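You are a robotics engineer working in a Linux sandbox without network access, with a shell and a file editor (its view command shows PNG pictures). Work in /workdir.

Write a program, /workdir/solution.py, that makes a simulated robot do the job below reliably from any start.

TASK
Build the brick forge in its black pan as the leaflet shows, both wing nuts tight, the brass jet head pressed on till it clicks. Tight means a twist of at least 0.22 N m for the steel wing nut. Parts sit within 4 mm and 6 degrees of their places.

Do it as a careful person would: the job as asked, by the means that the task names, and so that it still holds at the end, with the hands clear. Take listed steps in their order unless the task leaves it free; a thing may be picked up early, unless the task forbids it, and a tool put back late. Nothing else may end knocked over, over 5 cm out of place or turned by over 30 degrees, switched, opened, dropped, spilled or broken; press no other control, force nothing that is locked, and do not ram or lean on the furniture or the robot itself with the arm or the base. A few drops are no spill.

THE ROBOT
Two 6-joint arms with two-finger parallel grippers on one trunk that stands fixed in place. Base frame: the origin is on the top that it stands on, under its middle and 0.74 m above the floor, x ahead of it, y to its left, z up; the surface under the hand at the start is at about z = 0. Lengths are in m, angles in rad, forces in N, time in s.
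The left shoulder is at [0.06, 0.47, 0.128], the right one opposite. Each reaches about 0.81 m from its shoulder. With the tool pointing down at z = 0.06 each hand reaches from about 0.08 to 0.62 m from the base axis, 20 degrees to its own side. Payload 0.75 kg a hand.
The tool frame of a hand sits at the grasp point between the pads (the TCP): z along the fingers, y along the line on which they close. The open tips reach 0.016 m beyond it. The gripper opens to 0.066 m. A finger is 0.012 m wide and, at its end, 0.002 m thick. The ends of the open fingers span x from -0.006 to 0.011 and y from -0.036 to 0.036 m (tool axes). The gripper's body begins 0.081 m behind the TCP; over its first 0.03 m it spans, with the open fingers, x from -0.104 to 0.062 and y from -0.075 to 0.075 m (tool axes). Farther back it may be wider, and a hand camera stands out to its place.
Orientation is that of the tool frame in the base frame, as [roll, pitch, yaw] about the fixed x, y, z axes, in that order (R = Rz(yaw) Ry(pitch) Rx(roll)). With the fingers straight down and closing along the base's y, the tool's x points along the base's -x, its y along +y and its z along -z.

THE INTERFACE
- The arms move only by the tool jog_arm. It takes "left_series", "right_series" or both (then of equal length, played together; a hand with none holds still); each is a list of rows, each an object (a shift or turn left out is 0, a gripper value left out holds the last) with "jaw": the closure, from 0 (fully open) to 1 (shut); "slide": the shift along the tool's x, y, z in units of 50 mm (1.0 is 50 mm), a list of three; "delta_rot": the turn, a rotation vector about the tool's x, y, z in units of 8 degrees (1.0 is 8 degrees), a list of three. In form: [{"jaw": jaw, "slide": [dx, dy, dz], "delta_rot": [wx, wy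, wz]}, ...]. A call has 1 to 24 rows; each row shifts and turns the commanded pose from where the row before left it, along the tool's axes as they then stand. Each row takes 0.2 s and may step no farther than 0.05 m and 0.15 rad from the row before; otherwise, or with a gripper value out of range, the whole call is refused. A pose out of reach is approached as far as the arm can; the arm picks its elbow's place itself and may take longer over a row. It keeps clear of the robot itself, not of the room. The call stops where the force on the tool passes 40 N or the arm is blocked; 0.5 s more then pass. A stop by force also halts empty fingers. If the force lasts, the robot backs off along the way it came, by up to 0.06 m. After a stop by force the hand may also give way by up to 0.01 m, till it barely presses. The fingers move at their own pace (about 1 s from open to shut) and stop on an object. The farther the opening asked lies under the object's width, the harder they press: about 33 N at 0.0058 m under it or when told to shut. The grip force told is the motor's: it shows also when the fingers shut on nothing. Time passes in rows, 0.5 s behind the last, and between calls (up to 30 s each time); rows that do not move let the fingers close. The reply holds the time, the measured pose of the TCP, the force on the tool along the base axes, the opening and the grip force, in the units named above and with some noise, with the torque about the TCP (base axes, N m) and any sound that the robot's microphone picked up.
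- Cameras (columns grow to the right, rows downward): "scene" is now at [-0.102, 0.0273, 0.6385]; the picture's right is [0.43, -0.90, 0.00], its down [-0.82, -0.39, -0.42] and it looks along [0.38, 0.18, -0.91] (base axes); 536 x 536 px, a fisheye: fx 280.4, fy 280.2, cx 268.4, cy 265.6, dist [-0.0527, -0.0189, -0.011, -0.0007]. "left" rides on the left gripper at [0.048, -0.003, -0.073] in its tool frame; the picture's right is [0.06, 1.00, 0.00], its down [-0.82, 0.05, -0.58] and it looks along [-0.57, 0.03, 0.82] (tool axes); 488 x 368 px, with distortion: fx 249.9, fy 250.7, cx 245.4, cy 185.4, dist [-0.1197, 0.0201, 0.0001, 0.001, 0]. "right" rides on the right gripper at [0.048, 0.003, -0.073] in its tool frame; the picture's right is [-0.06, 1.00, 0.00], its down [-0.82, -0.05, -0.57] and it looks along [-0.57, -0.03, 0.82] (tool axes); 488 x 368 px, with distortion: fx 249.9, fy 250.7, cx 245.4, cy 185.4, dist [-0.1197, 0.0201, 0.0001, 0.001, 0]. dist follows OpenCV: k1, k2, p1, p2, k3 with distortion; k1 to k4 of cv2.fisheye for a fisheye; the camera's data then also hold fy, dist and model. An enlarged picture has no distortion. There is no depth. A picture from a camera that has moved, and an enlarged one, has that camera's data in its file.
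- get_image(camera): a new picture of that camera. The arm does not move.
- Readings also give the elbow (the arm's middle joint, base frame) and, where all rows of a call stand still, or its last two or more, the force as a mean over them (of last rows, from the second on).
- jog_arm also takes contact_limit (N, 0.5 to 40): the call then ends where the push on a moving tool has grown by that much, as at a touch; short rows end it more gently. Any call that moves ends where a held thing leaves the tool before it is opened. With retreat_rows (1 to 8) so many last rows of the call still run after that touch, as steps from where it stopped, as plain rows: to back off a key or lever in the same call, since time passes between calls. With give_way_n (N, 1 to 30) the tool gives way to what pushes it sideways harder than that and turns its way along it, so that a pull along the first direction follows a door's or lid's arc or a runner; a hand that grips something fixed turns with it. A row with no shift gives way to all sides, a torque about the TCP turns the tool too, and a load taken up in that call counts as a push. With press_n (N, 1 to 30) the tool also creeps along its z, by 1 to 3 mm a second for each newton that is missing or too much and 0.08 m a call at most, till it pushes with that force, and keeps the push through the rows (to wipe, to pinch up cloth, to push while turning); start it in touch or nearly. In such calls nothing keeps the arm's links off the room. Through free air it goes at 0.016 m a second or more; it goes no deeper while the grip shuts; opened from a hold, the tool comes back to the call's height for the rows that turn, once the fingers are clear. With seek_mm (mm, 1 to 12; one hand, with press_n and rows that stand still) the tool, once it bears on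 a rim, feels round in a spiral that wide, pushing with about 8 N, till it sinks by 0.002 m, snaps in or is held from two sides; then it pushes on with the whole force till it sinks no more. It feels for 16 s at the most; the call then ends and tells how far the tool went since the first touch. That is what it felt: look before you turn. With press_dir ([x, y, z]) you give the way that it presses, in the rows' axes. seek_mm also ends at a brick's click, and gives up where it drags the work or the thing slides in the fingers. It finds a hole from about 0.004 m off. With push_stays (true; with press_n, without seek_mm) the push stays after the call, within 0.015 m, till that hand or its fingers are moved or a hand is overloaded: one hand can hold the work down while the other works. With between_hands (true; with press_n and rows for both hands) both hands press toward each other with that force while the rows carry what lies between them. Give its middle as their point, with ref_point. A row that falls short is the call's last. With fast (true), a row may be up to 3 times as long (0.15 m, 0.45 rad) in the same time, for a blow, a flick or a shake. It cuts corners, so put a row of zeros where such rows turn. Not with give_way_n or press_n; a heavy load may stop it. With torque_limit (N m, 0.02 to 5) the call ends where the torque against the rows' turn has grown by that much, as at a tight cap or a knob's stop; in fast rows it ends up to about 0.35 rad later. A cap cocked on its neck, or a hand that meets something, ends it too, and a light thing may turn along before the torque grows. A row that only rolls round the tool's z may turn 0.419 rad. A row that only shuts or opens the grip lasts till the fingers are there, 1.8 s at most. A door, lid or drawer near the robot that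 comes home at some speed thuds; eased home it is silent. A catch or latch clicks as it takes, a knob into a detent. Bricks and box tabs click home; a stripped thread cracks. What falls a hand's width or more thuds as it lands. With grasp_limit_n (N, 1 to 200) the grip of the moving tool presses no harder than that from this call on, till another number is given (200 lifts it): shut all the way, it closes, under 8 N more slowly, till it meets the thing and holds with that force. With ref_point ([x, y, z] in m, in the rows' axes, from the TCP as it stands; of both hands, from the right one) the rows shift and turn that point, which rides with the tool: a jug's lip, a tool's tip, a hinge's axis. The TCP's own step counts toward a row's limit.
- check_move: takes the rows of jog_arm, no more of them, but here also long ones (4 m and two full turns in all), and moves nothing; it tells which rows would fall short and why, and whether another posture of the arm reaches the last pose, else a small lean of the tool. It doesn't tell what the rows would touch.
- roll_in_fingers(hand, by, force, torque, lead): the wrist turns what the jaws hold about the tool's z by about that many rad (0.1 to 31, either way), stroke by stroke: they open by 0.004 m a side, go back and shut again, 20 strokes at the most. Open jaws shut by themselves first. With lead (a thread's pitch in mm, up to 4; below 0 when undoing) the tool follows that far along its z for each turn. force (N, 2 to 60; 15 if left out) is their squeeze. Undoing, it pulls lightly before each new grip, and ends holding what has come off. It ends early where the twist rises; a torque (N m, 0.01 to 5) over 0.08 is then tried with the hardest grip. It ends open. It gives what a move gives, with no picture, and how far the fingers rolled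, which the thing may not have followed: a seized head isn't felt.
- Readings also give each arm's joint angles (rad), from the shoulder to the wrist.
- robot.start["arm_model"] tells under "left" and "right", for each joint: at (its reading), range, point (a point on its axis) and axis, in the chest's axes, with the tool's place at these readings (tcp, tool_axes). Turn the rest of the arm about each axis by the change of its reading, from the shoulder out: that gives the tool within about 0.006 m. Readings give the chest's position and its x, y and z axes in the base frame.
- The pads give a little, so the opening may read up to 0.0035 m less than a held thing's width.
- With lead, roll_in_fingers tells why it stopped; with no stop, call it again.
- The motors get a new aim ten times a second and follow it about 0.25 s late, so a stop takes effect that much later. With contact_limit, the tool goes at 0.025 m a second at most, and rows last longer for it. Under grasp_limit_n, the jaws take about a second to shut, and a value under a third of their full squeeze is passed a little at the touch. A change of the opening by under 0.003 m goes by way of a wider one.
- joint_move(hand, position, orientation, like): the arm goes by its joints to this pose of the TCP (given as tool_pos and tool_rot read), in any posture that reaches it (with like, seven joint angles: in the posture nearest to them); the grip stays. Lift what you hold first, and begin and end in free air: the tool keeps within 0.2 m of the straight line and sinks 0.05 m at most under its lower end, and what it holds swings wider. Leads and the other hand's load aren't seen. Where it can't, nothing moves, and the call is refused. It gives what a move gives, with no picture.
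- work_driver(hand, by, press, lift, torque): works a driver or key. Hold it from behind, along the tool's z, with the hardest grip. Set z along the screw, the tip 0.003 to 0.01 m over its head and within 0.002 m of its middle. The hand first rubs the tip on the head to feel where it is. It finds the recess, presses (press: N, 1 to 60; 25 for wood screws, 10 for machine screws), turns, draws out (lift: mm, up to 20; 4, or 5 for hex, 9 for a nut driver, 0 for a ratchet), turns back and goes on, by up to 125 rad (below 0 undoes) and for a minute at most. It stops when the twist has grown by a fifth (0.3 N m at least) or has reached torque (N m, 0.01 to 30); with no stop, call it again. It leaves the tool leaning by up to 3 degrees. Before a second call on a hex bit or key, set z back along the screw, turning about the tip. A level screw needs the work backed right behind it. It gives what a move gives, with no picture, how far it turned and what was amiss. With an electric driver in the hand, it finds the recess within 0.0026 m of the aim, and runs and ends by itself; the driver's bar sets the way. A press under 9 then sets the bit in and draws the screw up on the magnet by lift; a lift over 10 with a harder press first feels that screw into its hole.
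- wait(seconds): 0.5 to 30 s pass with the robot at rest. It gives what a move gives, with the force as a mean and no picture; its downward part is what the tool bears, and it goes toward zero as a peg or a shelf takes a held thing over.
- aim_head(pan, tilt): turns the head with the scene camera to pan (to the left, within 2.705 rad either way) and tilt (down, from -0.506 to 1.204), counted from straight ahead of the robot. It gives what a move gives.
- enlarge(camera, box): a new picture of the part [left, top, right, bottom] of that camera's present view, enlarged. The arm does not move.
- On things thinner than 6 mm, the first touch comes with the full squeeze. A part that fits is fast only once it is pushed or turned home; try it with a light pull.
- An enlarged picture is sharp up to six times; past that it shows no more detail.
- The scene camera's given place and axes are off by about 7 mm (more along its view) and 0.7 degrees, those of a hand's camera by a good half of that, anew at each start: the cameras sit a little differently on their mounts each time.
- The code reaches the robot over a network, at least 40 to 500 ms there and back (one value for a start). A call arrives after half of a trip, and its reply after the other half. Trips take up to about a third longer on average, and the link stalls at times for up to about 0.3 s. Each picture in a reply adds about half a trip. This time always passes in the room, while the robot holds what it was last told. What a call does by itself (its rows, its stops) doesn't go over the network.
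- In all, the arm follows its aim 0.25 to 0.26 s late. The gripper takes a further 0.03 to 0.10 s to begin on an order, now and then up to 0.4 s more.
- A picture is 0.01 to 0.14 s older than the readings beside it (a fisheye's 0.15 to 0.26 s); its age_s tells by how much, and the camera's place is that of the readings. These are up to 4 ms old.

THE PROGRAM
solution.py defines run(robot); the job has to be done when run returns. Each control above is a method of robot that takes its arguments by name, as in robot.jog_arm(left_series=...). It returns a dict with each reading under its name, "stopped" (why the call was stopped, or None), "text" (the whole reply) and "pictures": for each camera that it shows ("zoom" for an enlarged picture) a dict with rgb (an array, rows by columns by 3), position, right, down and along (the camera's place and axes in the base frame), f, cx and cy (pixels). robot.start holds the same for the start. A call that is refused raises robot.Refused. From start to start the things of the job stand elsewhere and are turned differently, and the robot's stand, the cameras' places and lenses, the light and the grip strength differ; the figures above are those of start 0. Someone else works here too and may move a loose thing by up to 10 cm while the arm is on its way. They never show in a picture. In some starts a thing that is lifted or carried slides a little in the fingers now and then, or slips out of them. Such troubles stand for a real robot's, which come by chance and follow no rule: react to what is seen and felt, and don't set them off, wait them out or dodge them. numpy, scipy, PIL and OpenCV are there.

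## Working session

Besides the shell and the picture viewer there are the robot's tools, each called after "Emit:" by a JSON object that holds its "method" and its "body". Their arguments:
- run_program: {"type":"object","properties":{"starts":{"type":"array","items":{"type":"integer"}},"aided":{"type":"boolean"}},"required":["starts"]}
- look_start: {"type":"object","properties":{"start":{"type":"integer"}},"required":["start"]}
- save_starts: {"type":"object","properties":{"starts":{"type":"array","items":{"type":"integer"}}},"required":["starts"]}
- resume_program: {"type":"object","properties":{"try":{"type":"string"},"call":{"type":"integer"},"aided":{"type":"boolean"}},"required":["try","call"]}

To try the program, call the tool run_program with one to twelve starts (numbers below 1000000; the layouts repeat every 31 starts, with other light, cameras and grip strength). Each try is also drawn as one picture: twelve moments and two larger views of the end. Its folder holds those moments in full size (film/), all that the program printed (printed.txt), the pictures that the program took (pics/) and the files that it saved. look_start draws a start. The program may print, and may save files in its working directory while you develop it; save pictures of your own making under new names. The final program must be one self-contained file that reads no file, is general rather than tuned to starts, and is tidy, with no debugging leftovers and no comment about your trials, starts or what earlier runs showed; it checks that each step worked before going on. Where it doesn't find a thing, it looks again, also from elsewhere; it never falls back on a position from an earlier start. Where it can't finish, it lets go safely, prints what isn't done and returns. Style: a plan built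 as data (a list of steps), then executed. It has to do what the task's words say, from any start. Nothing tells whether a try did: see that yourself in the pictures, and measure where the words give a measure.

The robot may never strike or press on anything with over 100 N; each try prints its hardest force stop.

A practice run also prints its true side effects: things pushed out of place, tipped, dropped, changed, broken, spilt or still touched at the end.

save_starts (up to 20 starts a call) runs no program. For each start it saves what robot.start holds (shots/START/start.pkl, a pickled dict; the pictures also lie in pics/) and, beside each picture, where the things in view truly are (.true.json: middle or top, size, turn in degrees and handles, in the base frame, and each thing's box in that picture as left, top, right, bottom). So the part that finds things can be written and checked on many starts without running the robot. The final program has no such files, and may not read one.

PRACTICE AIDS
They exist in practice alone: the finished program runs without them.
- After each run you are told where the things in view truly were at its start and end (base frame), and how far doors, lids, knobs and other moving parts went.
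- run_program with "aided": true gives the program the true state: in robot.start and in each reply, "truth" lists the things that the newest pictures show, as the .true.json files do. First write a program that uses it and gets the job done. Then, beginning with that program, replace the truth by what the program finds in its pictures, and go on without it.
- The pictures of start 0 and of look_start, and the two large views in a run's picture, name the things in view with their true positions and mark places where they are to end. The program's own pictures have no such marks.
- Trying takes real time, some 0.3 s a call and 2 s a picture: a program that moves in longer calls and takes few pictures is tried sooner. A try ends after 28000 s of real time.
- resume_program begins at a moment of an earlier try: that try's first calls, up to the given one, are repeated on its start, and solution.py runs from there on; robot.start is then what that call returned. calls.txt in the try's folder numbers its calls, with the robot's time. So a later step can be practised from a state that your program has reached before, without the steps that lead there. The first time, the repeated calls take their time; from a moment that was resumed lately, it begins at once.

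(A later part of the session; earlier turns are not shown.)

```bash
cd /workdir && cat src/p4*.py src/p5*.py
```

```text
# ---------------------------------------------------------------- what is believed about the world

PARTS = {'pan': 'pan', 'leaflet': 'leaflet', 'roof': 'roof', 'first wall': 'wall', 'second wall': 'wall', 'back wall': 'back',
         'tile': 'tile', 'door': 'door', 'jet head': 'jet', 'tube': 'tube', 'first nut': 'nut', 'second nut': 'nut'}
DRIFT = spread(1.0, 0.15)       # of a hand, beyond what its joint offsets and flex explain
FIT_FLOOR = spread(0.2, 0.12)   # error that all edges of one fit have in common


def view_pose(picture):
    return View(None, picture).told


class World:
    """Kalman filter with six numbers for each part, camera and kind of arm error."""

    def __init__(self, robot):
        self.robot = robot
        self.arms = {side: Arm(robot, side) for side in SHOULDERS}
        self.mounts = {side: inv(forward(side, arm.q)[-1]) @ view_pose(robot.start['pictures'][side])
                       for side, arm in self.arms.items()}
        priors = {'scene': spread(np.array([7, 7, 12]), 0.7), **{name: spread(1, 1) for name in PARTS}}
        for side in self.arms:
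            priors.update({(side, 'offset'): np.eye(6) * (1.3 * DEG) ** 2, (side, 'flex'): np.eye(6) * (0.12 * DEG) ** 2,
                           (side, 'base'): spread(0.6, 0.01), (side, 'drift'): DRIFT, side: spread(3.5, 0.4)})
        self.slot = {key: slice(6 * i, 6 * i + 6) for i, key in enumerate(priors)}
        self.x, self.P = np.zeros(6 * len(priors)), np.zeros((6 * len(priors),) * 2)
        for key, prior in priors.items():
            self.P[self.slot[key], self.slot[key]] = prior
        self.poses, self.holder = {}, {}    # a held part's pose is kept in its tool's frame
        self.settled = {side: forward(side, arm.q)[-1] for side, arm in self.arms.items()}
        self.head = None

    def value(self, *key):
        return self.x[self.slot[key if len(key) > 1 else key[0]]]

    def own(self, key, block):
        J = np.zeros((6, len(self.x)))
        J[:, self.slot[key]] = block
        return J

    def age(self, side):
        """Lets the hand's drift fade and its doubt grow with the way that the hand has gone."""
        now, k = forward(side, self.arms[side].q)[-1], self.slot[side, 'drift']
        step = untwist(inv(self.settled[side]) @ now)
        keep = np.exp(-np.linalg.norm(step[:3]) / 0.4 - np.linalg.norm(step[3:]) / 4)
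        self.x[k] *= keep
        self.P[k] *= keep
        self.P[:, k] *= keep
        self.P[k, k] += (1 - keep ** 2) * DRIFT
        self.settled[side] = now

    def links(self, side):
        arm = self.arms[side]
        torque = gravity(side, arm.q, arm.load)
        return forward(side, arm.q + self.value(side, 'offset') + self.value(side, 'flex') * torque), torque

    def tool_frame(self, side):
        """The tool's true pose, and how the filter's numbers move it."""
        self.age(side)
        (*joints, T), torque = self.links(side)
        drift = self.value(side, 'drift') + self.value(side, 'base')
        T = pose(rot(drift[3:]) @ T[:3, :3], T[:3, 3] + drift[:3])
        S = screws(joints, 0 * Z)
        return T, (self.own((side, 'offset'), S) + self.own((side, 'flex'), S * torque)
                   + sum(self.own((side, kind), adjoint(pose(p=T[:3, 3]))) for kind in ('drift', 'base')))

    def frame(self, key):
        """Pose and Jacobian of a part or a camera."""
        if key == 'scene':
            side, local = None, self.head @ twist(self.value(key))
        elif key in self.arms:
            side, local = key, self.mounts[key] @ twist(self.value(key))
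        else:
            side, local = self.holder.get(key), self.poses[key]
        parent, J = self.tool_frame(side) if side else (np.eye(4), 0)
        return parent @ local, J + self.own(key, adjoint(parent @ local))

    def at(self, name):
        return self.frame(name)[0]

    def tool(self, side):
        return self.tool_frame(side)[0]

    def joints(self, side, T):
        """The joint readings at which the tool truly stands at T."""
        drift = self.value(side, 'drift') + self.value(side, 'base')
        q = backward(side, pose(rot(-drift[3:]) @ T[..., :3, :3], T[..., :3, 3] - drift[:3]))
        return q - self.value(side, 'offset') - self.value(side, 'flex') * gravity(side, q, self.arms[side].load)

    def update(self, H, information, pull):
        PH = self.P @ H.T
        gain = PH @ np.linalg.inv(np.eye(len(H)) + information @ H @ PH)
        self.x += gain @ pull
        self.P -= gain @ information @ PH.T
        self.P = (self.P + self.P.T) / 2
        for name in self.poses:
            self.poses[name] = self.poses[name] @ twist(self.value(name))
            self.x[self.slot[name]] = 0

    def loosen(self, key, covariance):
        self.P[self.slot[key], self.slot[key]] += covariance

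    def put(self, name, T, covariance):
        """Starts afresh on where a part is."""
        k = self.slot[name]
        self.poses[name], self.P[k], self.P[:, k] = T, 0, 0
        self.holder.pop(name, None)
        self.loosen(name, covariance)

    def forget(self, name):
        self.poses.pop(name, None)
        self.holder.pop(name, None)

    def hand_over(self, name, side):
        """The part rides with this hand from now on, or with none."""
        T = self.at(name)
        tool, J = self.tool_frame(side or self.holder.pop(name))
        F = np.eye(len(self.x))
        F[self.slot[name]] += (-1 if side else 1) * adjoint(inv(T)) @ J
        self.P = F @ self.P @ F.T
        self.poses[name] = inv(tool) @ T if side else T
        if side:
            self.holder[name] = side

    def constrain(self, name, goal, covariance, base=None):
        """Tells the filter that a part is at goal, in the frame of the part base if one is given."""
        (T, J), (B, JB) = self.frame(name), self.frame(base) if base else (np.eye(4), 0)
        information = np.linalg.inv(covariance)
        self.update(adjoint(inv(T)) @ (J - JB), information, information @ untwist(inv(T) @ B @ goal))

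    def hand_solids(self, side, camera=None):
        T, half = self.tool(side), self.arms[side].opening / 2
        return [(T @ shift(y=s * half), FINGERS[s]) for s in FINGERS] + [(T, PALM + (LENS if camera != side else []))]

    def arm_solids(self, side, camera=None):
        links = self.links(side)[0]
        return self.hand_solids(side, camera) + [(links[1] @ turn(Y, 0.2), LINK), (links[2], LINK)]

    def part_solids(self, but=()):
        """All that stands on the table, but for the parts named."""
        fixtures = [(np.eye(4), TRUNK)] + ([(self.at('pan'), HOLDER)] if 'pan' in self.poses else [])
        return fixtures + [(self.at(name), SHAPES[PARTS[name]]) for name in self.poses if name not in but]

    def scene(self, camera, but=()):
        return ([(self.poses.get('pan', shift(x=0.38)), TABLE)] + self.part_solids(but)
                + [group for side in self.arms for group in self.arm_solids(side, camera)])

    def picture(self, camera, frame):
        view = View(camera, self.robot.enlarge(camera=camera, box=[int(round(v)) for v in frame])['pictures']['zoom'])
        if camera == 'scene':
            self.head = view.told
        view.T = self.at(camera)
        return view

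    def measure(self, view, name, need=0.5):
        """Fits a part in a view and learns from it.  Returns the Fit, or None where the part is hidden."""
        (view.T, JC), (T, J) = self.frame(view.camera), self.frame(name)
        H = adjoint(inv(T)) @ (J - JC)
        fit = view.fit(T, SHAPES[PARTS[name]], self.scene(view.camera, [name]), H @ self.P @ H.T + FIT_FLOOR)
        if fit and fit.share >= need:
            self.learn(H, fit)
        return fit

    def learn(self, H, fit):
        damping = np.linalg.inv(np.eye(6) + fit.information @ FIT_FLOOR)
        self.update(H, damping @ fit.information, damping @ fit.pull)


# ---------------------------------------------------------------- clearance and routes

DOWN = turn(Y, np.pi)


def tool_pose(p, yaw=0.0, lean=0.0):
    """Fingers down and closing across the heading yaw; a lean above zero points them along that heading."""
    return pose(p=p) @ turn(Z, yaw) @ turn(Y, -lean) @ DOWN


def within_reach(side, Ts):
    q = backward(side, Ts)
    return ((q > LIMITS[0]) & (q < LIMITS[1])).all(-1)


def line(A, B, step=0.02, swing=0.1):
    """Poses from A (left out) straight to B."""
    shift_by, turn_by = B[:3, 3] - A[:3, 3], rotvec(B[:3, :3] @ A[:3, :3].T)
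    count = int(max(np.linalg.norm(shift_by) / step, np.linalg.norm(turn_by) / swing)) + 1
    u = np.arange(1, count + 1)[:, None] / count
    return pose(rot(u * turn_by) @ A[:3, :3], A[:3, 3] + u * shift_by)


def clearance(Ts, points, obstacles, horizon=0.03):
    """For each pose, the least gap between the points carried with it and the obstacles."""
    cloud = apply(Ts, points).reshape(-1, 3)
    gaps = np.full(len(cloud), horizon)
    for T, solids in obstacles:
        local = apply(inv(T), cloud)
        low = np.min([solid.middle - solid.half for solid in solids], 0) - horizon
        high = np.max([solid.middle + solid.half for solid in solids], 0) + horizon
        k = np.flatnonzero(((local > low) & (local < high)).all(1))
        for solid in solids if len(k) else ():
            gaps[k] = np.minimum(gaps[k], solid.gap(local[k]))
    return gaps.reshape(len(Ts), -1).min(1)


class Terrain:
    """Height of what stands on the table, widened by a margin."""

    CELL, CORNER, CELLS = 0.003, np.array([-0.3, -0.81]), (400, 540)

    def __init__(self, obstacles, margin):
        heights = np.zeros(self.CELLS, np.float32)
        for T, solids in obstacles:
            for solid in solids:
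                cells = self.cells(apply(T, solid.edges[:2].reshape(-1, 3)))
                i, j = np.mgrid[tuple(slice(a, b + 1) for a, b in zip(cells.min(0), cells.max(0)))].reshape(2, -1)
                planes = solid.planes @ inv(T)
                upward = np.where(np.abs(planes[:, 2]) < 1e-6, 1e-6, planes[:, 2])
                levels = (0.002 - (np.c_[i, j] * self.CELL + self.CORNER) @ planes[:, :2].T - planes[:, 3]) / upward
                top, bottom = levels[:, upward > 0].min(1), levels[:, upward < 0].max(1)
                heights[i, j] = np.maximum(heights[i, j], np.where(top > bottom, top - 0.002, 0))
        width = 2 * round(margin / self.CELL) + 1
        self.heights = cv2.dilate(heights, cv2.getStructuringElement(cv2.MORPH_ELLIPSE, (width, width)))

    def cells(self, points):
        return np.rint((points[..., :2] - self.CORNER) / self.CELL).astype(int).clip(0, np.array(self.CELLS) - 1)

    def headroom(self, Ts, points):
        """For each pose, how far the points carried with it could sink before they touch."""
        cloud = apply(Ts, points)
        cells = self.cells(cloud)
        return (cloud[..., 2] - self.heights[cells[..., 0], cells[..., 1]]).min(-1)


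def to_polar(side, T):
    """The wrist's bearing, distance and height from the shoulder; the tool's yaw from that bearing, its lean and roll."""
    x, y, z = T[:3, 3] - HAND * T[:3, 2] - SHOULDERS[side]
    yaw, pitch, roll = Rotation.from_matrix((T @ DOWN)[:3, :3]).as_euler('ZYX')
    return np.array([np.arctan2(y, x), np.hypot(x, y), z, wrap(yaw - np.arctan2(y, x)), pitch, roll])


def from_polar(side, v):
    bearing, distance, z, yaw, pitch, roll = v.T
    wrist = SHOULDERS[side] + np.c_[distance * np.cos(bearing), distance * np.sin(bearing), z]
    return pose(Rotation.from_euler('ZYX', np.c_[yaw + bearing, pitch, roll]).as_matrix(), wrist) @ DOWN @ shift(z=HAND)


def route(side, A, B, points, terrain, margin, cruise=0.0, detours=60):
    """Three legs of tool poses (up, across, down) that lead the points from A to B over the terrain, or None.

    The way across is the cheapest of the direct one and some detours, where height costs extra.
    It keeps the points at least at the height cruise where the arm can reach that high.
    """
    a, b = to_polar(side, A), to_polar(side, B)
    scale, random, best = np.array([0.45, 1, 0, 0.12, 0.25, 0.25]), np.random.default_rng(0), (np.inf, None)
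    for attempt in range(detours + 1):
        share = np.sort(random.uniform(0.1, 0.9, (attempt and 1 + attempt % 2, 1)), 0)
        vias = a + share * (b - a)
        vias[:, :2] += random.normal(0, (0.15, 0.07), (len(vias), 2))
        vias[:, 3] += random.normal(0, 0.3, len(vias)) * (b[3] - a[3])
        corners = [a, *vias, b]
        v = np.vstack([a] + [np.linspace(p, q, int(np.linalg.norm((q - p) * scale) / 0.012) + 2)[1:]
                             for p, q in zip(corners, corners[1:])])
        if len(v) > best[0] or v[:, 1].min() < 0.12:
            continue
        v[:, 2] = 0
        Ts = from_polar(side, v)
        ground = -apply(Ts, points)[..., 2].min(1)
        ceiling = np.sqrt(np.maximum(0.597 ** 2 - v[:, 1] ** 2, 0))
        need = np.maximum(margin - terrain.headroom(Ts, points), np.minimum(ground + cruise, ceiling))
        need[[0, -1]] = np.maximum(need[[0, -1]], (a[2], b[2]))
        steps = np.arange(len(v))
        v[:, 2] = (need - 0.012 * np.maximum(np.abs(steps[:, None] - steps) - 1, 0)).max(1)
        hull = np.minimum(np.maximum.accumulate(v[:, 2]), np.maximum.accumulate(v[::-1, 2])[::-1])
        v[:, 2] = np.maximum(need, np.minimum(hull, ceiling))
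        Ts = from_polar(side, v)
        cost = len(v) + (0 if cruise else np.sum(v[:, 2] - ground) / 0.05)
        if cost < best[0] and within_reach(side, Ts).all() and np.abs(np.diff(backward(side, Ts), axis=0)).max() < 1:
            best = cost, [line(A, Ts[0]), Ts[1:], line(Ts[-1], B)]
    return best[1]
```

```bash
cd /workdir && cat src/p6*.py && sed -n 1,250p src/p7*.py
```

```text
# ---------------------------------------------------------------- finding parts by their colours

def colour_masks(F):
    """Which pixels could show which colour, from their features less those of the table."""
    bright, warm, yellow = F[..., 0], F[..., 1], F[..., 1] - 1.9 * F[..., 2]
    dark, pale = (bright < -0.4) & (warm < 0.2), (bright > -0.35) & (warm < -0.25)
    masks = dict(wood=(np.abs(warm) < 0.17) & (bright > -0.35), orange=(warm > 0.22) & (yellow < 0.3), brass=yellow > 0.25,
                 steel=warm < -0.22, white=pale, paper=pale)
    return np.array([masks.get(colour, dark) for colour in COLOURS])


def samples(solids, count=160):
    """Points just inside the surface of a shape, and the numbers of their colours."""
    step = np.sqrt(max(np.prod(np.sort(solid.half)[1:]) for solid in solids)) / 5
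    rows = [(solid.middle + (point - solid.middle) * np.maximum(1 - 0.0015 / solid.half, 0), list(COLOURS).index(solid.paint))
            for solid in solids for point in solid.skin(step)]
    return tuple(map(np.array, zip(*(rows[i] for i in np.random.default_rng(0).permutation(len(rows))[:count]))))


SAMPLES = {kind: samples(solids) for kind, solids in SHAPES.items()}


class Clues:
    """What the colours of a view tell beyond the things of the scene that are known already."""

    def __init__(self, view, scene):
        self.view, self.grid = view, np.stack(np.mgrid[1:view.size[1]:3, 1:view.size[0]:3][::-1], -1)
        self.depth, owner, expected = self.cast(scene)
        F, self.table = features(cv2.GaussianBlur(view.rgb, (0, 0), 0.7)), owner == id(TABLE[0])
        self.seen = colour_masks(F - np.median(F[self.table] if self.table.any() else F[0], 0))
        self.seen[:, [0, -1]] = self.seen[:, :, [0, -1]] = False        # the rim stands for all beyond the picture
        self.bare = self.seen[0] & self.table
        self.votes = np.where(self.seen, 1, np.where(self.bare, -1.5, -0.3)).astype(np.float32)
        self.discount(expected, owner == 0)

    def cast(self, scene):
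        return (cv2.resize(found.reshape(self.grid.shape[:2] + (-1,)).astype(float), self.view.size, interpolation=cv2.INTER_NEAREST)
                for found in self.view.cast(self.grid.reshape(-1, 2), scene))

    def discount(self, expected, anything=False):
        """Takes the votes from pixels whose colour is as expected."""
        known = colour_masks(expected - features(COLOURS['wood'])) | np.isnan(expected[..., 0]) | anything
        self.votes[self.seen & np.array([cv2.dilate(mask.astype(np.uint8), np.ones((7, 7))) for mask in known], bool)] = 0

    def add(self, T, solids):
        """Takes one more thing as known."""
        depth, _, expected = self.cast([(T, solids)])
        self.discount(np.where((depth < self.depth)[..., None], expected, features(COLOURS['wood'])))
        self.depth = np.minimum(depth, self.depth)

    def lookup(self, Ts, points):
        """Rows and columns at which points carried with each pose would show, and whether nothing hides them."""
        cloud = apply(Ts, points)
        columns, rows = np.moveaxis(np.rint(self.view.project(cloud)).clip(0, self.view.size - 1).astype(int), -1, 0)
        return rows, columns, self.depth[rows, columns] > np.linalg.norm(cloud - self.view.T[:3, 3], axis=-1) - 0.008

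    def support(self, Ts, kind, count=None):
        """For each pose, the mean vote for a thing of this kind there: 1 if all of it shows, 0 if it is hidden."""
        points, colours = (field[:count] for field in SAMPLES[kind])
        rows, columns, shown = self.lookup(Ts, points)
        votes = self.votes[colours, rows, columns] * shown
        return votes.sum(-1) / np.where(votes == 0, 0.3, 1).sum(-1)

    def vacant(self, T, kind):
        """Whether the bare table shows where this thing should hide it."""
        rows, columns, shown = self.lookup(T, SAMPLES[kind][0])
        return (self.bare[rows, columns] & shown).mean() > (0.55 if kind == 'nut' else 0.25)

    def sightings(self, kind, spots, yaws, count=4):
        """The best distinct poses, with their support, of a thing that stands on one of the spots."""
        colour, middle = np.bincount(SAMPLES[kind][1]).argmax(), min(SHAPES[kind][0].middle[2], 0.02)
        width = int(self.view.f * SHAPES[kind][0].reach / self.depth.min(initial=0.6, where=self.table)) + 2
        pixels = self.view.project(spots + middle * Z)
        spots, (columns, rows) = spots[self.view.inside(pixels, 0)], pixels[self.view.inside(pixels, 0)].astype(int).T
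        spots = spots[cv2.blur(self.votes[colour].clip(0), (width, width))[rows, columns] > 0.06]
        rough = np.max([self.support(pose(rot(yaw * Z), spots), kind, 20) for yaw in yaws[::4]], 0)
        spots = spots[np.argsort(-rough)[:min(400, (rough > 0.05).sum())]]
        Ts = np.array([pose(rot(yaw * Z), spots) for yaw in yaws])
        support, Ts, found = np.array([self.support(row, kind) for row in Ts]).ravel(), Ts.reshape(-1, 4, 4), []
        while len(found) < count and len(Ts) and support.max() > 0.2:
            best = Ts[support.argmax()]
            found.append((support.max(), best))
            turned = np.abs(Ts[:, :3, 0] @ best[:3, 1])
            support = np.where((np.linalg.norm(Ts[:, :3, 3] - best[:3, 3], axis=1) < 0.012) & (turned < 0.3), 0, support)
        return found

# ---------------------------------------------------------------- looking

HOVER = 0.06
PARKED = {side: tool_pose(p + (0.22, 0.04 * np.sign(p[1]), 0.19), np.sign(p[1]) * 0.18) for side, p in SHOULDERS.items()}
SIGHTED = spread(np.array([5, 5, 0.2]), np.array([0.1, 0.1, 6]))
NUDGED = spread(np.array([3, 3, 0.2]), np.array([0.1, 0.1, 3]))
PROPPED = spread(3, 7)
SLIDE = spread(np.array([4, 0.2, 4]), np.array([0.7, 5, 1.0]))
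SEATED = spread(np.array([3, 3, 0.3]), np.array([0.4, 0.4, 180]))
YAWS = {kind: np.arange(*degrees) * DEG for kind, degrees in dict(
    brick=(0, 180, 7.5), tube=(0, 1), jet=(0, 1), pan=(-30, 31, 5), leaflet=(-30, 31, 3)).items()}


class Eyes:
    """Keeps the belief about the world up to date."""

    def __init__(self, robot):
        self.robot, self.world = robot, World(robot)
        self.arms, self.lens = self.world.arms, robot.start['pictures']['scene']
        self.placed = []

    def loose(self):
        return [name for name in self.world.poses if name not in self.placed and name not in self.world.holder]

    def missing(self):
        return [name for name in PARTS if name not in self.world.poses]

    def scene_view(self, points, least=90):
        """An enlarged picture of the scene camera that holds these points."""
        lens, Q = self.lens, apply(inv(self.world.at('scene')), points)
        angle = np.arctan2(np.hypot(Q[:, 0], Q[:, 1]), Q[:, 2])
        radius = lens['f'] * angle * np.polyval(np.r_[lens['dist'][::-1], 1], angle ** 2)
        pixels = unit(Q[:, :2]) * radius[:, None] + (lens['cx'], lens['cy'])
        middle, half = (pixels.max(0) + pixels.min(0)) / 2, max(np.ptp(pixels, axis=0).max() + 12, least) / 2
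        return self.world.picture('scene', np.r_[middle - half, middle + half])

    def table_views(self):
        return [self.scene_view(np.array(list(itertools.product(xs, ys, (0, 0.09)))))
                for xs in ((0.27, 0.68), (-0.04, 0.3)) for ys in ((0.14, 0.59), (-0.25, 0.25), (-0.59, -0.14))]

    def hand_view(self, side):
        height, width = self.robot.start['pictures'][side]['rgb'].shape[:2]
        return self.world.picture(side, (0, 0, width, height))

    def outline(self, names):
        return np.vstack([apply(self.world.at(name), solid.edges[0]) for name in names for solid in SHAPES[PARTS[name]]])

    def study(self, view, names):
        """Measures the named parts in a view; returns the fits of those that show."""
        fits = {name: self.world.measure(view, name) for name in names}
        return {name: fit for name, fit in fits.items() if fit}

    def look(self, side, name, also=()):
        """Looks at a part with this hand's camera and the scene camera.  Tells whether it is where expected."""
        names = [other for other in self.placed if other != name] + [name]
        fits = [self.study(self.hand_view(side), names).get(name),
                self.study(self.scene_view(self.outline([name, *also])), names).get(name)]
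        return sum(fit.count * (fit.share - 0.5) for fit in fits if fit) > 0

    def vacated(self, names):
        """Those of the named things in whose place the scene camera sees the bare table."""
        if not names:
            return []
        clues = Clues(self.scene_view(self.outline(names)), self.world.scene('scene', names))
        gone = [name for name in names if clues.vacant(self.world.at(name), PARTS[name])]
        return gone if len(names) == 1 else [name for name in gone if self.vacated([name])]

    def spots(self):
        """Points of the table, or of the holder's plate, where a thing may stand."""
        grid = np.mgrid[-0.09:0.74:0.004, -0.64:0.64:0.004].reshape(2, -1).T
        terrain = Terrain([(self.world.at('pan'), HOLDER[:1])] if 'pan' in self.world.poses else [], 0)
        return np.c_[grid, terrain.heights[tuple(terrain.cells(grid).T)]]

    def find(self, names, views):
        """Searches the views for things whose place is not known, wherever they may stand."""
        world, spots = self.world, self.spots()
        for view in views:
            view.T = world.at(view.camera)
        sources = [Clues(view, world.scene(view.camera)) for view in views] if names else []
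        for name in names:
            kind, best = PARTS[name], (1.0 if name == 'leaflet' else 1.28, None, None)
            found = [(*sighting, clues) for clues in sources
                     for sighting in clues.sightings(kind, spots, YAWS.get(kind, YAWS['brick']))]
            for _, T, clues in sorted(found, key=lambda row: -row[0])[:8]:
                world.put(name, T, SIGHTED)
                fit = world.measure(clues.view, name, need=np.inf)
                if fit and fit.share > 0.5:
                    T = T @ twist(fit.motion)
                    best = max(best, (fit.share + clues.support(T, kind), T, clues.view), key=lambda row: row[0])
                world.forget(name)
            _, T, view = best
            if view:
                height = spots[np.linalg.norm(spots[:, :2] - T[:2, 3], axis=1).argmin(), 2]
                world.put(name, planar(*T[:2, 3], heading(T), height), SIGHTED)
                world.measure(view, name)
                for clues in sources:
                    clues.view.T = world.at(clues.view.camera)
                    clues.add(world.at(name), SHAPES[kind])


# ---------------------------------------------------------------- moving

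class Mover(Eyes):
    """Moves the hands, with what they hold, by the belief about the world."""

    def obstacles(self, but=()):
        return self.world.part_solids(but) + ([(self.world.at('pan'), SHED)] if 'pan' in self.world.poses else [])

    def held(self, side):
        return [name for name, holder in self.world.holder.items() if holder == side]

    def carried_points(self, side):
        return np.vstack([finger_points(self.arms[side].opening), PALM_SKIN]
                         + [apply(self.world.poses[name], SKINS[PARTS[name]]) for name in self.held(side)])

    def follow(self, side, Ts, **options):
        stopped = self.arms[side].follow(self.world.joints(side, Ts), **options)
        if stopped:
            raise Trouble(f'the {side} arm was {stopped}')

    def move(self, side, goal, step, **options):
        self.follow(side, line(self.world.tool(side), goal, step), **options)

    def travel(self, side, goal, margin=0.015):
        """Takes the hand, and what it holds, over and around everything to the tool pose goal."""
        self.arms[side].sync()
        held, start = self.held(side), self.world.tool(side)
        obstacles = self.obstacles(held) + self.world.hand_solids(OTHER[side])
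        for room in (margin, margin / 2):
            legs = route(side, start, goal, self.carried_points(side), Terrain(obstacles, room), room, 0 if held else 0.15)
            if legs:
                break
        else:
            raise Trouble(f'no way for the {side} hand')
        for leg in legs:
            if np.abs(leg[-1] - self.world.tool(side)).max() > 0.004 or len(leg) > 2:
                self.follow(side, leg)

    def park(self, side):
        if np.linalg.norm(self.world.tool(side)[:3, 3] - PARKED[side][:3, 3]) > 0.06:
            self.travel(side, PARKED[side], margin=0.03)

    def foot(self, side):
        """Points in the tool's frame that matter most when the hand goes down: the held part's foot, or the fingertips."""
        for name in self.held(side):
            x, y, _ = SHAPES[PARTS[name]][0].half
            return apply(self.world.poses[name], [(a * x, b * y, 0) for a in (-0.8, 0.8) for b in (-0.8, 0.8)])
        return np.array([(x, y, 0.01) for x in (-0.02, 0.02) for y in (-0.02, 0.02)])

    def miss(self, side, goal):
        """How far the foot is from its place at the tool pose goal; height counts less."""
        foot = self.foot(side)
        return np.linalg.norm((apply(goal, foot) - apply(self.world.tool(side), foot)) * (1, 1, 0.3), axis=1).max()

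    def nudge(self, side, goal, free=True):
        """A short move of the foot toward goal with the least travel of the joints, sparing the sticky shoulder."""
        arm, T, frames = self.arms[side], self.world.tool(side), self.world.links(side)[0]
        here, there = apply(T, self.foot(side)), apply(goal, self.foot(side))
        weights = np.r_[np.tile((0.5, 0.5, 0.3), 4), np.full(3, 0.06)]
        A = weights[:, None] * np.vstack([screws(frames, p)[:3] for p in here] + [screws(frames, 0 * Z)[3:]])
        b = weights * np.r_[(there - here).ravel(), rotvec(goal[:3, :3] @ T[:3, :3].T)]
        damping = np.full(6, 0.02 ** 2)
        change = np.linalg.solve(A.T @ A + np.diag(damping), A.T @ b)
        if -0.3 * DEG < change[1] * arm.way[1] < 0:
            damping[1] = 1e3
            change = np.linalg.solve(A.T @ A + np.diag(damping), A.T @ b)
        rows = int(np.abs(there - here).max() / 0.003) + 1
        stopped = arm.follow(np.linspace(arm.q, arm.q + change, rows + 1)[1:], free)
        if stopped:
            raise Trouble(f'the {side} arm was {stopped}')

    def bring(self, side, goal, tolerance, tries=8):
        """Moves the tool straight to goal and corrects it until the foot is there."""
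        if np.abs(goal - self.world.tool(side)).max() > 0.012:
            self.move(side, goal, 0.01)
        for _ in range(tries):
            if self.miss(side, goal) < tolerance:
                return
            self.nudge(side, goal)

    def look_from(self, side, p, yaw, lean=0.0):
        """A picture of the hand's camera from high over the table, or None where the hand cannot get there."""
        self.park(OTHER[side])
        goal = tool_pose(p, yaw, lean)
        if not within_reach(side, goal) or clearance(goal[None], self.carried_points(side), self.obstacles())[0] < 0.025:
            return None
        self.travel(side, goal, margin=0.03)
        return self.hand_view(side)

    def calibrate(self, side):
        """Learns the errors of an arm and its camera from looks at the pan."""
        centre = self.world.at('pan')[:3, 3]
        bearing = np.arctan2(*(centre - SHOULDERS[side])[1::-1])
        for swing, lean in ((-70, 0), (0, 15), (70, 0)):
            yaw = bearing + swing * DEG
            view = self.look_from(side, centre - rot(bearing * Z) @ X * 0.09 - rot(yaw * Z) @ X * 0.07 + 0.2 * Z, yaw, lean * DEG)
            if view:
                self.study(view, self.placed)

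    def survey(self):
        """Looks over the whole table, with the hands out of the way, for whatever is missing or has moved."""
        for side in self.arms:
            self.park(side)
        for name in self.vacated(self.loose()):
            self.world.forget(name)
        if self.missing():
            views = self.table_views()
            self.find([name for name in self.missing() if name == 'pan'], views)
            self.find(self.missing(), views)

    def search(self):
        """Looks for what is still missing with the hands' cameras."""
        for side, shoulder in SHOULDERS.items():
            for distance, bearing, yaw in ((0.25, 0, 0), (0.44, 10, 70), (0.44, 40, 20), (0.3, 70, 100)):
                inward = -np.sign(shoulder[1]) * DEG
                p = shoulder * (1, 1, 0) + rot(inward * bearing * Z) @ X * distance + 0.21 * Z
                view = self.look_from(side, p, inward * yaw) if self.missing() else None
                if view:
                    self.study(view, self.placed)
                    self.find(self.missing(), [view])


# ---------------------------------------------------------------- picking and setting down

# Width between the pads, height of the TCP over the part's foot, shifts along the part, mass, turns that leave it the same.
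Kind = namedtuple('Kind', 'width grip_z shifts mass symmetry')
KINDS = dict(tile=Kind(0.052, 0.026, (0,), 0.2, 2), back=Kind(0.032, 0.075, (0,), 0.25, 2),
             wall=Kind(0.032, 0.075, (0, -0.008, -0.016), 0.3, 2), door=Kind(0.032, 0.060, (0,), 0.1, 2),
             roof=Kind(0.0284, 0.048, (0,), 0.45, 2), nut=Kind(2 * HUB_R, 0.0195, (0,), 0.03, 2),
             tube=Kind(0.021, 0.097, (0,), 0.1, 12), jet=Kind(0.03, 0.024, (0,), 0.1, 12))
LEANS = np.array([0, 10, 20, 27, 34, 41, -15, -27, -34]) * DEG

# A part of this kind goes to the pose place in the frame of the part base.  It comes by way of lead @ place,
# and would first meet a rim at the height touch over its place.  The hand may lean by the angles leans.
Step = namedtuple('Step', 'title action kind base place lead touch leans', defaults=(None, None, LEANS))
# One way to do a step: the part, the hand, the tool's pose in the part's frame, and the place with the part's turn.
Task = namedtuple('Task', 'cost name side tool base place lead touch')


class Job(Mover):
    """Picks parts up and sets them down."""

    def __init__(self, robot):
        super().__init__(robot)
        self.done, self.tried = [], []      # the tasks of the steps done, and those begun for the present one
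        self.turned = {}                    # how far each nut has been turned on its rod

    def grasps(self, step):
        """Tool poses in the part's frame, and their costs."""
        spec = KINDS[step.kind]
```

```bash
cd /workdir && sed -n 251,500p src/p7*.py
```

```text
        yaws = np.arange(0, 360, 30 if step.kind in ('roof', 'tube', 'jet') else 180) * DEG
        options = list(itertools.product(yaws, step.leans, spec.shifts))
        return (np.array([turn(Z, yaw) @ tool_pose((dx * np.sign(lean), 0, spec.grip_z), 0, lean) for yaw, lean, dx in options]),
                np.array([abs(lean) + (lean < 0) * 0.5 - 15 * dx for _, lean, dx in options]))

    def rate(self, side, Ts, opening, obstacles):
        """Cost of standing at each tool pose: it grows near obstacles and limits, and is infinite at them."""
        q, cost = backward(side, Ts), np.full(len(Ts), np.inf)
        k = np.flatnonzero(within_reach(side, Ts))
        if len(k):
            gap = np.minimum(clearance(Ts[k], finger_points(opening), obstacles),
                             clearance(Ts[k], PALM_SKIN, obstacles) - 0.006)
            cost[k] = (np.where(gap < 0.001, np.inf, np.maximum(0.01 - gap, 0) * 150)
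                       + np.maximum(0.75 - q[k, 2], 0) * 3 + np.maximum(np.abs(q[k, 5]) - 2.5, 0))
        return cost

    def drawn_out(self, name, source):
        """Where a part at source has to be slid to before it can be lifted: out from under the pan's plate."""
        plate, points = (self.world.at('pan'), SHAPES['pan'][:1]), SKINS[PARTS[name]]
        low = points[apply(source, points)[:, 2] < FLOOR_Z - 0.001]
        over = Terrain([plate], 0.006)
        if not len(low) or Terrain([plate], 0.003).headroom(source, low) > -0.003:
            return source
        others = [(T, [solid for solid in solids if solid is not plate[1][0]]) for T, solids in self.obstacles([name])]
        best = np.inf, source
        for angle in np.arange(0, 360, 15) * DEG:
            Ts = pose(p=np.outer(np.arange(1, 26) * 0.004, rot(angle * Z) @ X)) @ source
            clear = np.flatnonzero(over.headroom(Ts, low) > -0.003)
            if len(clear):
                gap = clearance(Ts[:clear[0] + 1], points, others, 0.01)
                best = min(best, (0.004 * clear[0] - 4 * gap.min() - 4 * gap[-1], Ts[clear[0]]), key=lambda row: row[0])
        return best[1]

    def choose(self, step, name, source):
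        """The best Task that takes the part from the pose source to the step's place, or None."""
        spec, base, tasks = KINDS[step.kind], self.world.at(step.base), []
        tools, costs = self.grasps(step)
        obstacles, free = self.obstacles([name]), self.drawn_out(name, source)
        for side in self.arms:
            stops = [source @ tools, source @ tools @ shift(z=-HOVER)] + [free @ tools] * (free is not source)
            taking = costs + np.max([self.rate(side, Ts, min(spec.width + 0.02, OPEN), obstacles) for Ts in stops], 0)
            for old in self.tried:
                taking += 0.25 * (old.name == name and old.side == side) * (np.abs(tools - old.tool).max((1, 2)) < 0.2)
            k = np.flatnonzero(np.isfinite(taking))
            for i in range(spec.symmetry if len(k) else 0):
                place = step.place @ turn(Z, 2 * np.pi * i / spec.symmetry)
                stops = base @ place @ tools[k], base @ step.lead @ place @ tools[k]
                total = taking[k] + np.max([self.rate(side, Ts, spec.width + 0.008, obstacles)
                                            for Ts in (*stops, stops[0] @ shift(z=-0.04))], 0)
                tasks += [Task(cost, name, side, tools[j], step.base, place, step.lead, step.touch)
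                          for cost, j in zip(total, k) if np.isfinite(cost)]
        terrain = Terrain(obstacles, 0.009) if tasks else None
        for task in sorted(tasks, key=lambda task: task.cost)[:12]:
            points = np.vstack([finger_points(spec.width), PALM_SKIN, apply(inv(task.tool), SKINS[step.kind])])
            if route(task.side, free @ task.tool, base @ task.lead @ task.place @ task.tool, points, terrain, 0.009):
                return task
        return None

    def table_steps(self, name, near, count):
        """Steps that set a part down on roomy spots of the table, those near the given point first."""
        kind, pan = PARTS[name], self.world.at('pan')
        grid = np.mgrid[0.11:0.56:0.03, -0.36:0.37:0.03, 0:np.pi:np.pi / 4].reshape(3, -1).T
        Ts = np.array([planar(*row) for row in grid])
        room = clearance(Ts, SKINS[kind][::3], self.obstacles([name]) + [(pan @ shift(z=-0.02), SHAPES['pan'][:1])], 0.05)
        cost, steps = np.where(room > 0.015, np.linalg.norm(grid[:, :2] - near[:2], axis=1) - 4 * room, np.inf), []
        while len(steps) < count and np.isfinite(cost.min()):
            k = cost.argmin()
            steps.append(Step('', None, kind, 'pan', inv(pan) @ Ts[k], shift(z=0.02), 0.0))
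            cost += np.where(np.arange(len(grid)) == k, np.inf, 0.05 * (np.abs(grid - grid[k]).max(1) < 0.07))
        return steps

    def detour(self, step, name):
        """A Task that sets the part down on a spot from where the step can be done, or None."""
        best = np.inf, None
        for side in self.arms:
            if not any(within_reach(side, self.world.at(step.base) @ step.place @ self.grasps(step)[0])):
                continue
            for stop in self.table_steps(name, np.array([0.2, 0.2 * SHOULDERS[side][1]]), 14):
                onward = self.choose(step, name, self.world.at('pan') @ stop.place)
                there = onward and self.choose(stop, name, self.world.at(name))
                if there and there.cost + onward.cost < best[0]:
                    best = there.cost + onward.cost, there
        return best[1]

    def fetch(self, step):
        """Picks up a part for the step, by way of a spot on the table where no hand can do it in one go."""
        for _ in range(2):
            names = [name for name in self.loose() if PARTS[name] == step.kind]
            tasks = [task for task in (self.choose(step, name, self.world.at(name)) for name in names) if task]
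            if tasks:
                return self.pick(min(tasks, key=lambda task: task.cost))
            task = next(filter(None, (self.detour(step, name) for name in names)), None)
            if not task:
                break
            self.set_down(self.pick(task))
        raise Trouble(f'no {step.kind} can be reached' if names else f'no {step.kind} is in sight')

    def pick(self, task):
        world, name, side = self.world, task.name, task.side
        arm, spec = self.arms[side], KINDS[PARTS[name]]
        self.tried.append(task)
        self.park(OTHER[side])
        arm.grip(min(spec.width + 0.02, OPEN))
        self.travel(side, world.at(name) @ task.tool @ shift(z=-HOVER))
        propped = clearance(world.at(name)[None], SKINS[PARTS[name]], [(world.at('pan'), HOLDER)])[0] < 0.005
        world.loosen(name, PROPPED if propped else NUDGED)
        if not self.look(side, name):
            world.forget(name)
            raise Trouble(f'the {name} is not where it was')
        for other in self.vacated([other for other in self.loose() if other != name]):
            raise Trouble(f'the {other} has been moved')
        for back, tolerance in ((0.045, 0.002), (0.015, 0.0015), (0, 0.001)):
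            self.bring(side, world.at(name) @ task.tool @ shift(z=-back), tolerance)
        source = world.at(name)
        free = self.drawn_out(name, source)
        self.close_on(name, side)
        if free is not source:
            self.move(side, free @ inv(source) @ world.tool(side), 0.003, free=False)
        arm.load = spec.mass
        self.move(side, shift(z=0.015) @ world.tool(side), 0.005)
        self.check_hold(task)
        return task

    def close_on(self, name, side):
        arm = self.arms[side]
        arm.grip(0)
        arm.rest()
        if not self.grips(name, side):
            self.world.forget(name)
            raise Trouble(f'the fingers did not close on the {name}')
        self.world.hand_over(name, side)
        self.world.loosen(name, spread(1.2, 1.0))

    def grips(self, name, side):
        return -0.005 < self.arms[side].opening - KINDS[PARTS[name]].width < 0.003

    def check_hold(self, task, also=()):
        """Measures anew how the part sits between the pads."""
        name, A = task.name, adjoint(inv(self.world.poses[task.name]))
        self.world.loosen(name, A @ SLIDE @ A.T)
        if not self.grips(name, task.side) or not self.look(task.side, name, also):
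            raise Trouble(f'the {name} does not sit in the hand as it did')

    def tool_for(self, task, by=np.eye(4)):
        """The tool pose that has the held part at its place, moved by a motion in the frame of its base."""
        return self.world.at(task.base) @ by @ task.place @ inv(self.world.poses[task.name])

    def offset(self, task):
        """The shift of the part's middle from its place, and the turn, in the axes of the place."""
        middle = shift(*SHAPES[PARTS[task.name]][0].middle)
        error = untwist(inv(self.world.at(task.base) @ task.place @ middle) @ self.world.at(task.name) @ middle)
        return error[:3], error[3:] * (1, 1, KINDS[PARTS[task.name]].symmetry == 2)

    def lower(self, task, press=0.002):
        """Carries the held part over its place, lines it up and lets it down until it bears."""
        side = task.side
        self.travel(side, self.tool_for(task, task.lead))
        self.check_hold(task, ['pan'])
        self.bring(side, self.tool_for(task, task.lead), 0.002)
        for _ in range(3):
            self.bring(side, self.tool_for(task, shift(z=task.touch + 0.01)), 0.001)
            if not self.look(side, task.name, ['pan']):
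                self.check_hold(task, ['pan'])
            self.bring(side, self.tool_for(task, shift(z=task.touch + 0.004)), 0.0006)
            self.move(side, self.tool_for(task, shift(z=-press)), 0.003, free=False)
            if self.offset(task)[0][2] > 0.0015:
                self.move(side, self.tool_for(task, shift(z=-press - 0.003)), 0.003, free=False)
                self.check_hold(task, ['pan'])
            if self.offset(task)[0][2] < 0.0025:
                return
        raise Trouble(f'the {task.name} does not go down into its place')

    def let_go(self, name, side, opening):
        self.arms[side].grip(opening)
        self.arms[side].load = 0
        self.world.hand_over(name, None)

    def release(self, task):
        self.let_go(task.name, task.side, KINDS[PARTS[task.name]].width + 0.008)
        self.arms[task.side].rest()
        self.world.loosen(task.name, spread(2, 2))
        self.move(task.side, self.world.tool(task.side) @ shift(z=-0.05), 0.008)

    def set_down(self, task):
        """Puts a held part on a spot of the table."""
        self.travel(task.side, self.tool_for(task, task.lead))
        self.check_hold(task)
        self.bring(task.side, self.tool_for(task, shift(z=0.005)), 0.002)
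        self.move(task.side, self.tool_for(task, shift(z=-0.003)), 0.002, free=False)
        self.release(task)
        self.world.put(task.name, self.world.at(task.base) @ task.place, NUDGED)
        if not self.look(task.side, task.name):
            self.world.forget(task.name)
            raise Trouble(f'the {task.name} does not stand where it was put')

    def confirm(self, task):
        """Looks whether the part that was let go sits in its place."""
        if not self.look(task.side, task.name, ['pan']):
            raise Trouble(f'the {task.name} is not seen in its place')
        shifted, turned = map(np.linalg.norm, self.offset(task))
        if shifted > 0.0037 or turned > 5 * DEG:
            raise Trouble(f'the {task.name} is {shifted * 1000:.1f} mm and {turned / DEG:.1f} degrees off its place')

    def recover(self):
        """After a trouble: frees the hands safely and looks again."""
        for side, arm in self.arms.items():
            arm.rest()
            for name in self.held(side):
                if name in self.placed:
                    self.let_go(name, side, OPEN)
                elif self.grips(name, side):
                    self.put_away(name, side)
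                else:
                    self.world.forget(name)
                    arm.load = 0
            if np.linalg.norm(self.world.tool(side)[:3, 3] - PARKED[side][:3, 3]) > 0.06:
                arm.grip(min(arm.opening + 0.008, OPEN))
                back = line(self.world.tool(side), self.world.tool(side) @ shift(z=-0.04), 0.008)
                if within_reach(side, back).all():
                    self.follow(side, back)
        self.survey()

    def put_away(self, name, side):
        """Sets a held part down on the nearest spot of the table that the hand can reach as it holds it."""
        tool, width = inv(self.world.poses[name]), KINDS[PARTS[name]].width
        self.move(side, shift(z=0.01) @ self.world.tool(side), 0.005)
        for stop in self.table_steps(name, self.world.at(name)[:3, 3], 80):
            for place in (stop.place, stop.place @ turn(Z, np.pi)):
                Ts = self.world.at('pan') @ np.array([place, stop.lead @ place]) @ tool
                if self.rate(side, Ts, width + 0.02, self.obstacles([name])).max() < 0.5:
                    return self.set_down(Task(0, name, side, tool, 'pan', place, stop.lead, 0))
        raise Trouble(f'no room for the {name}')
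```

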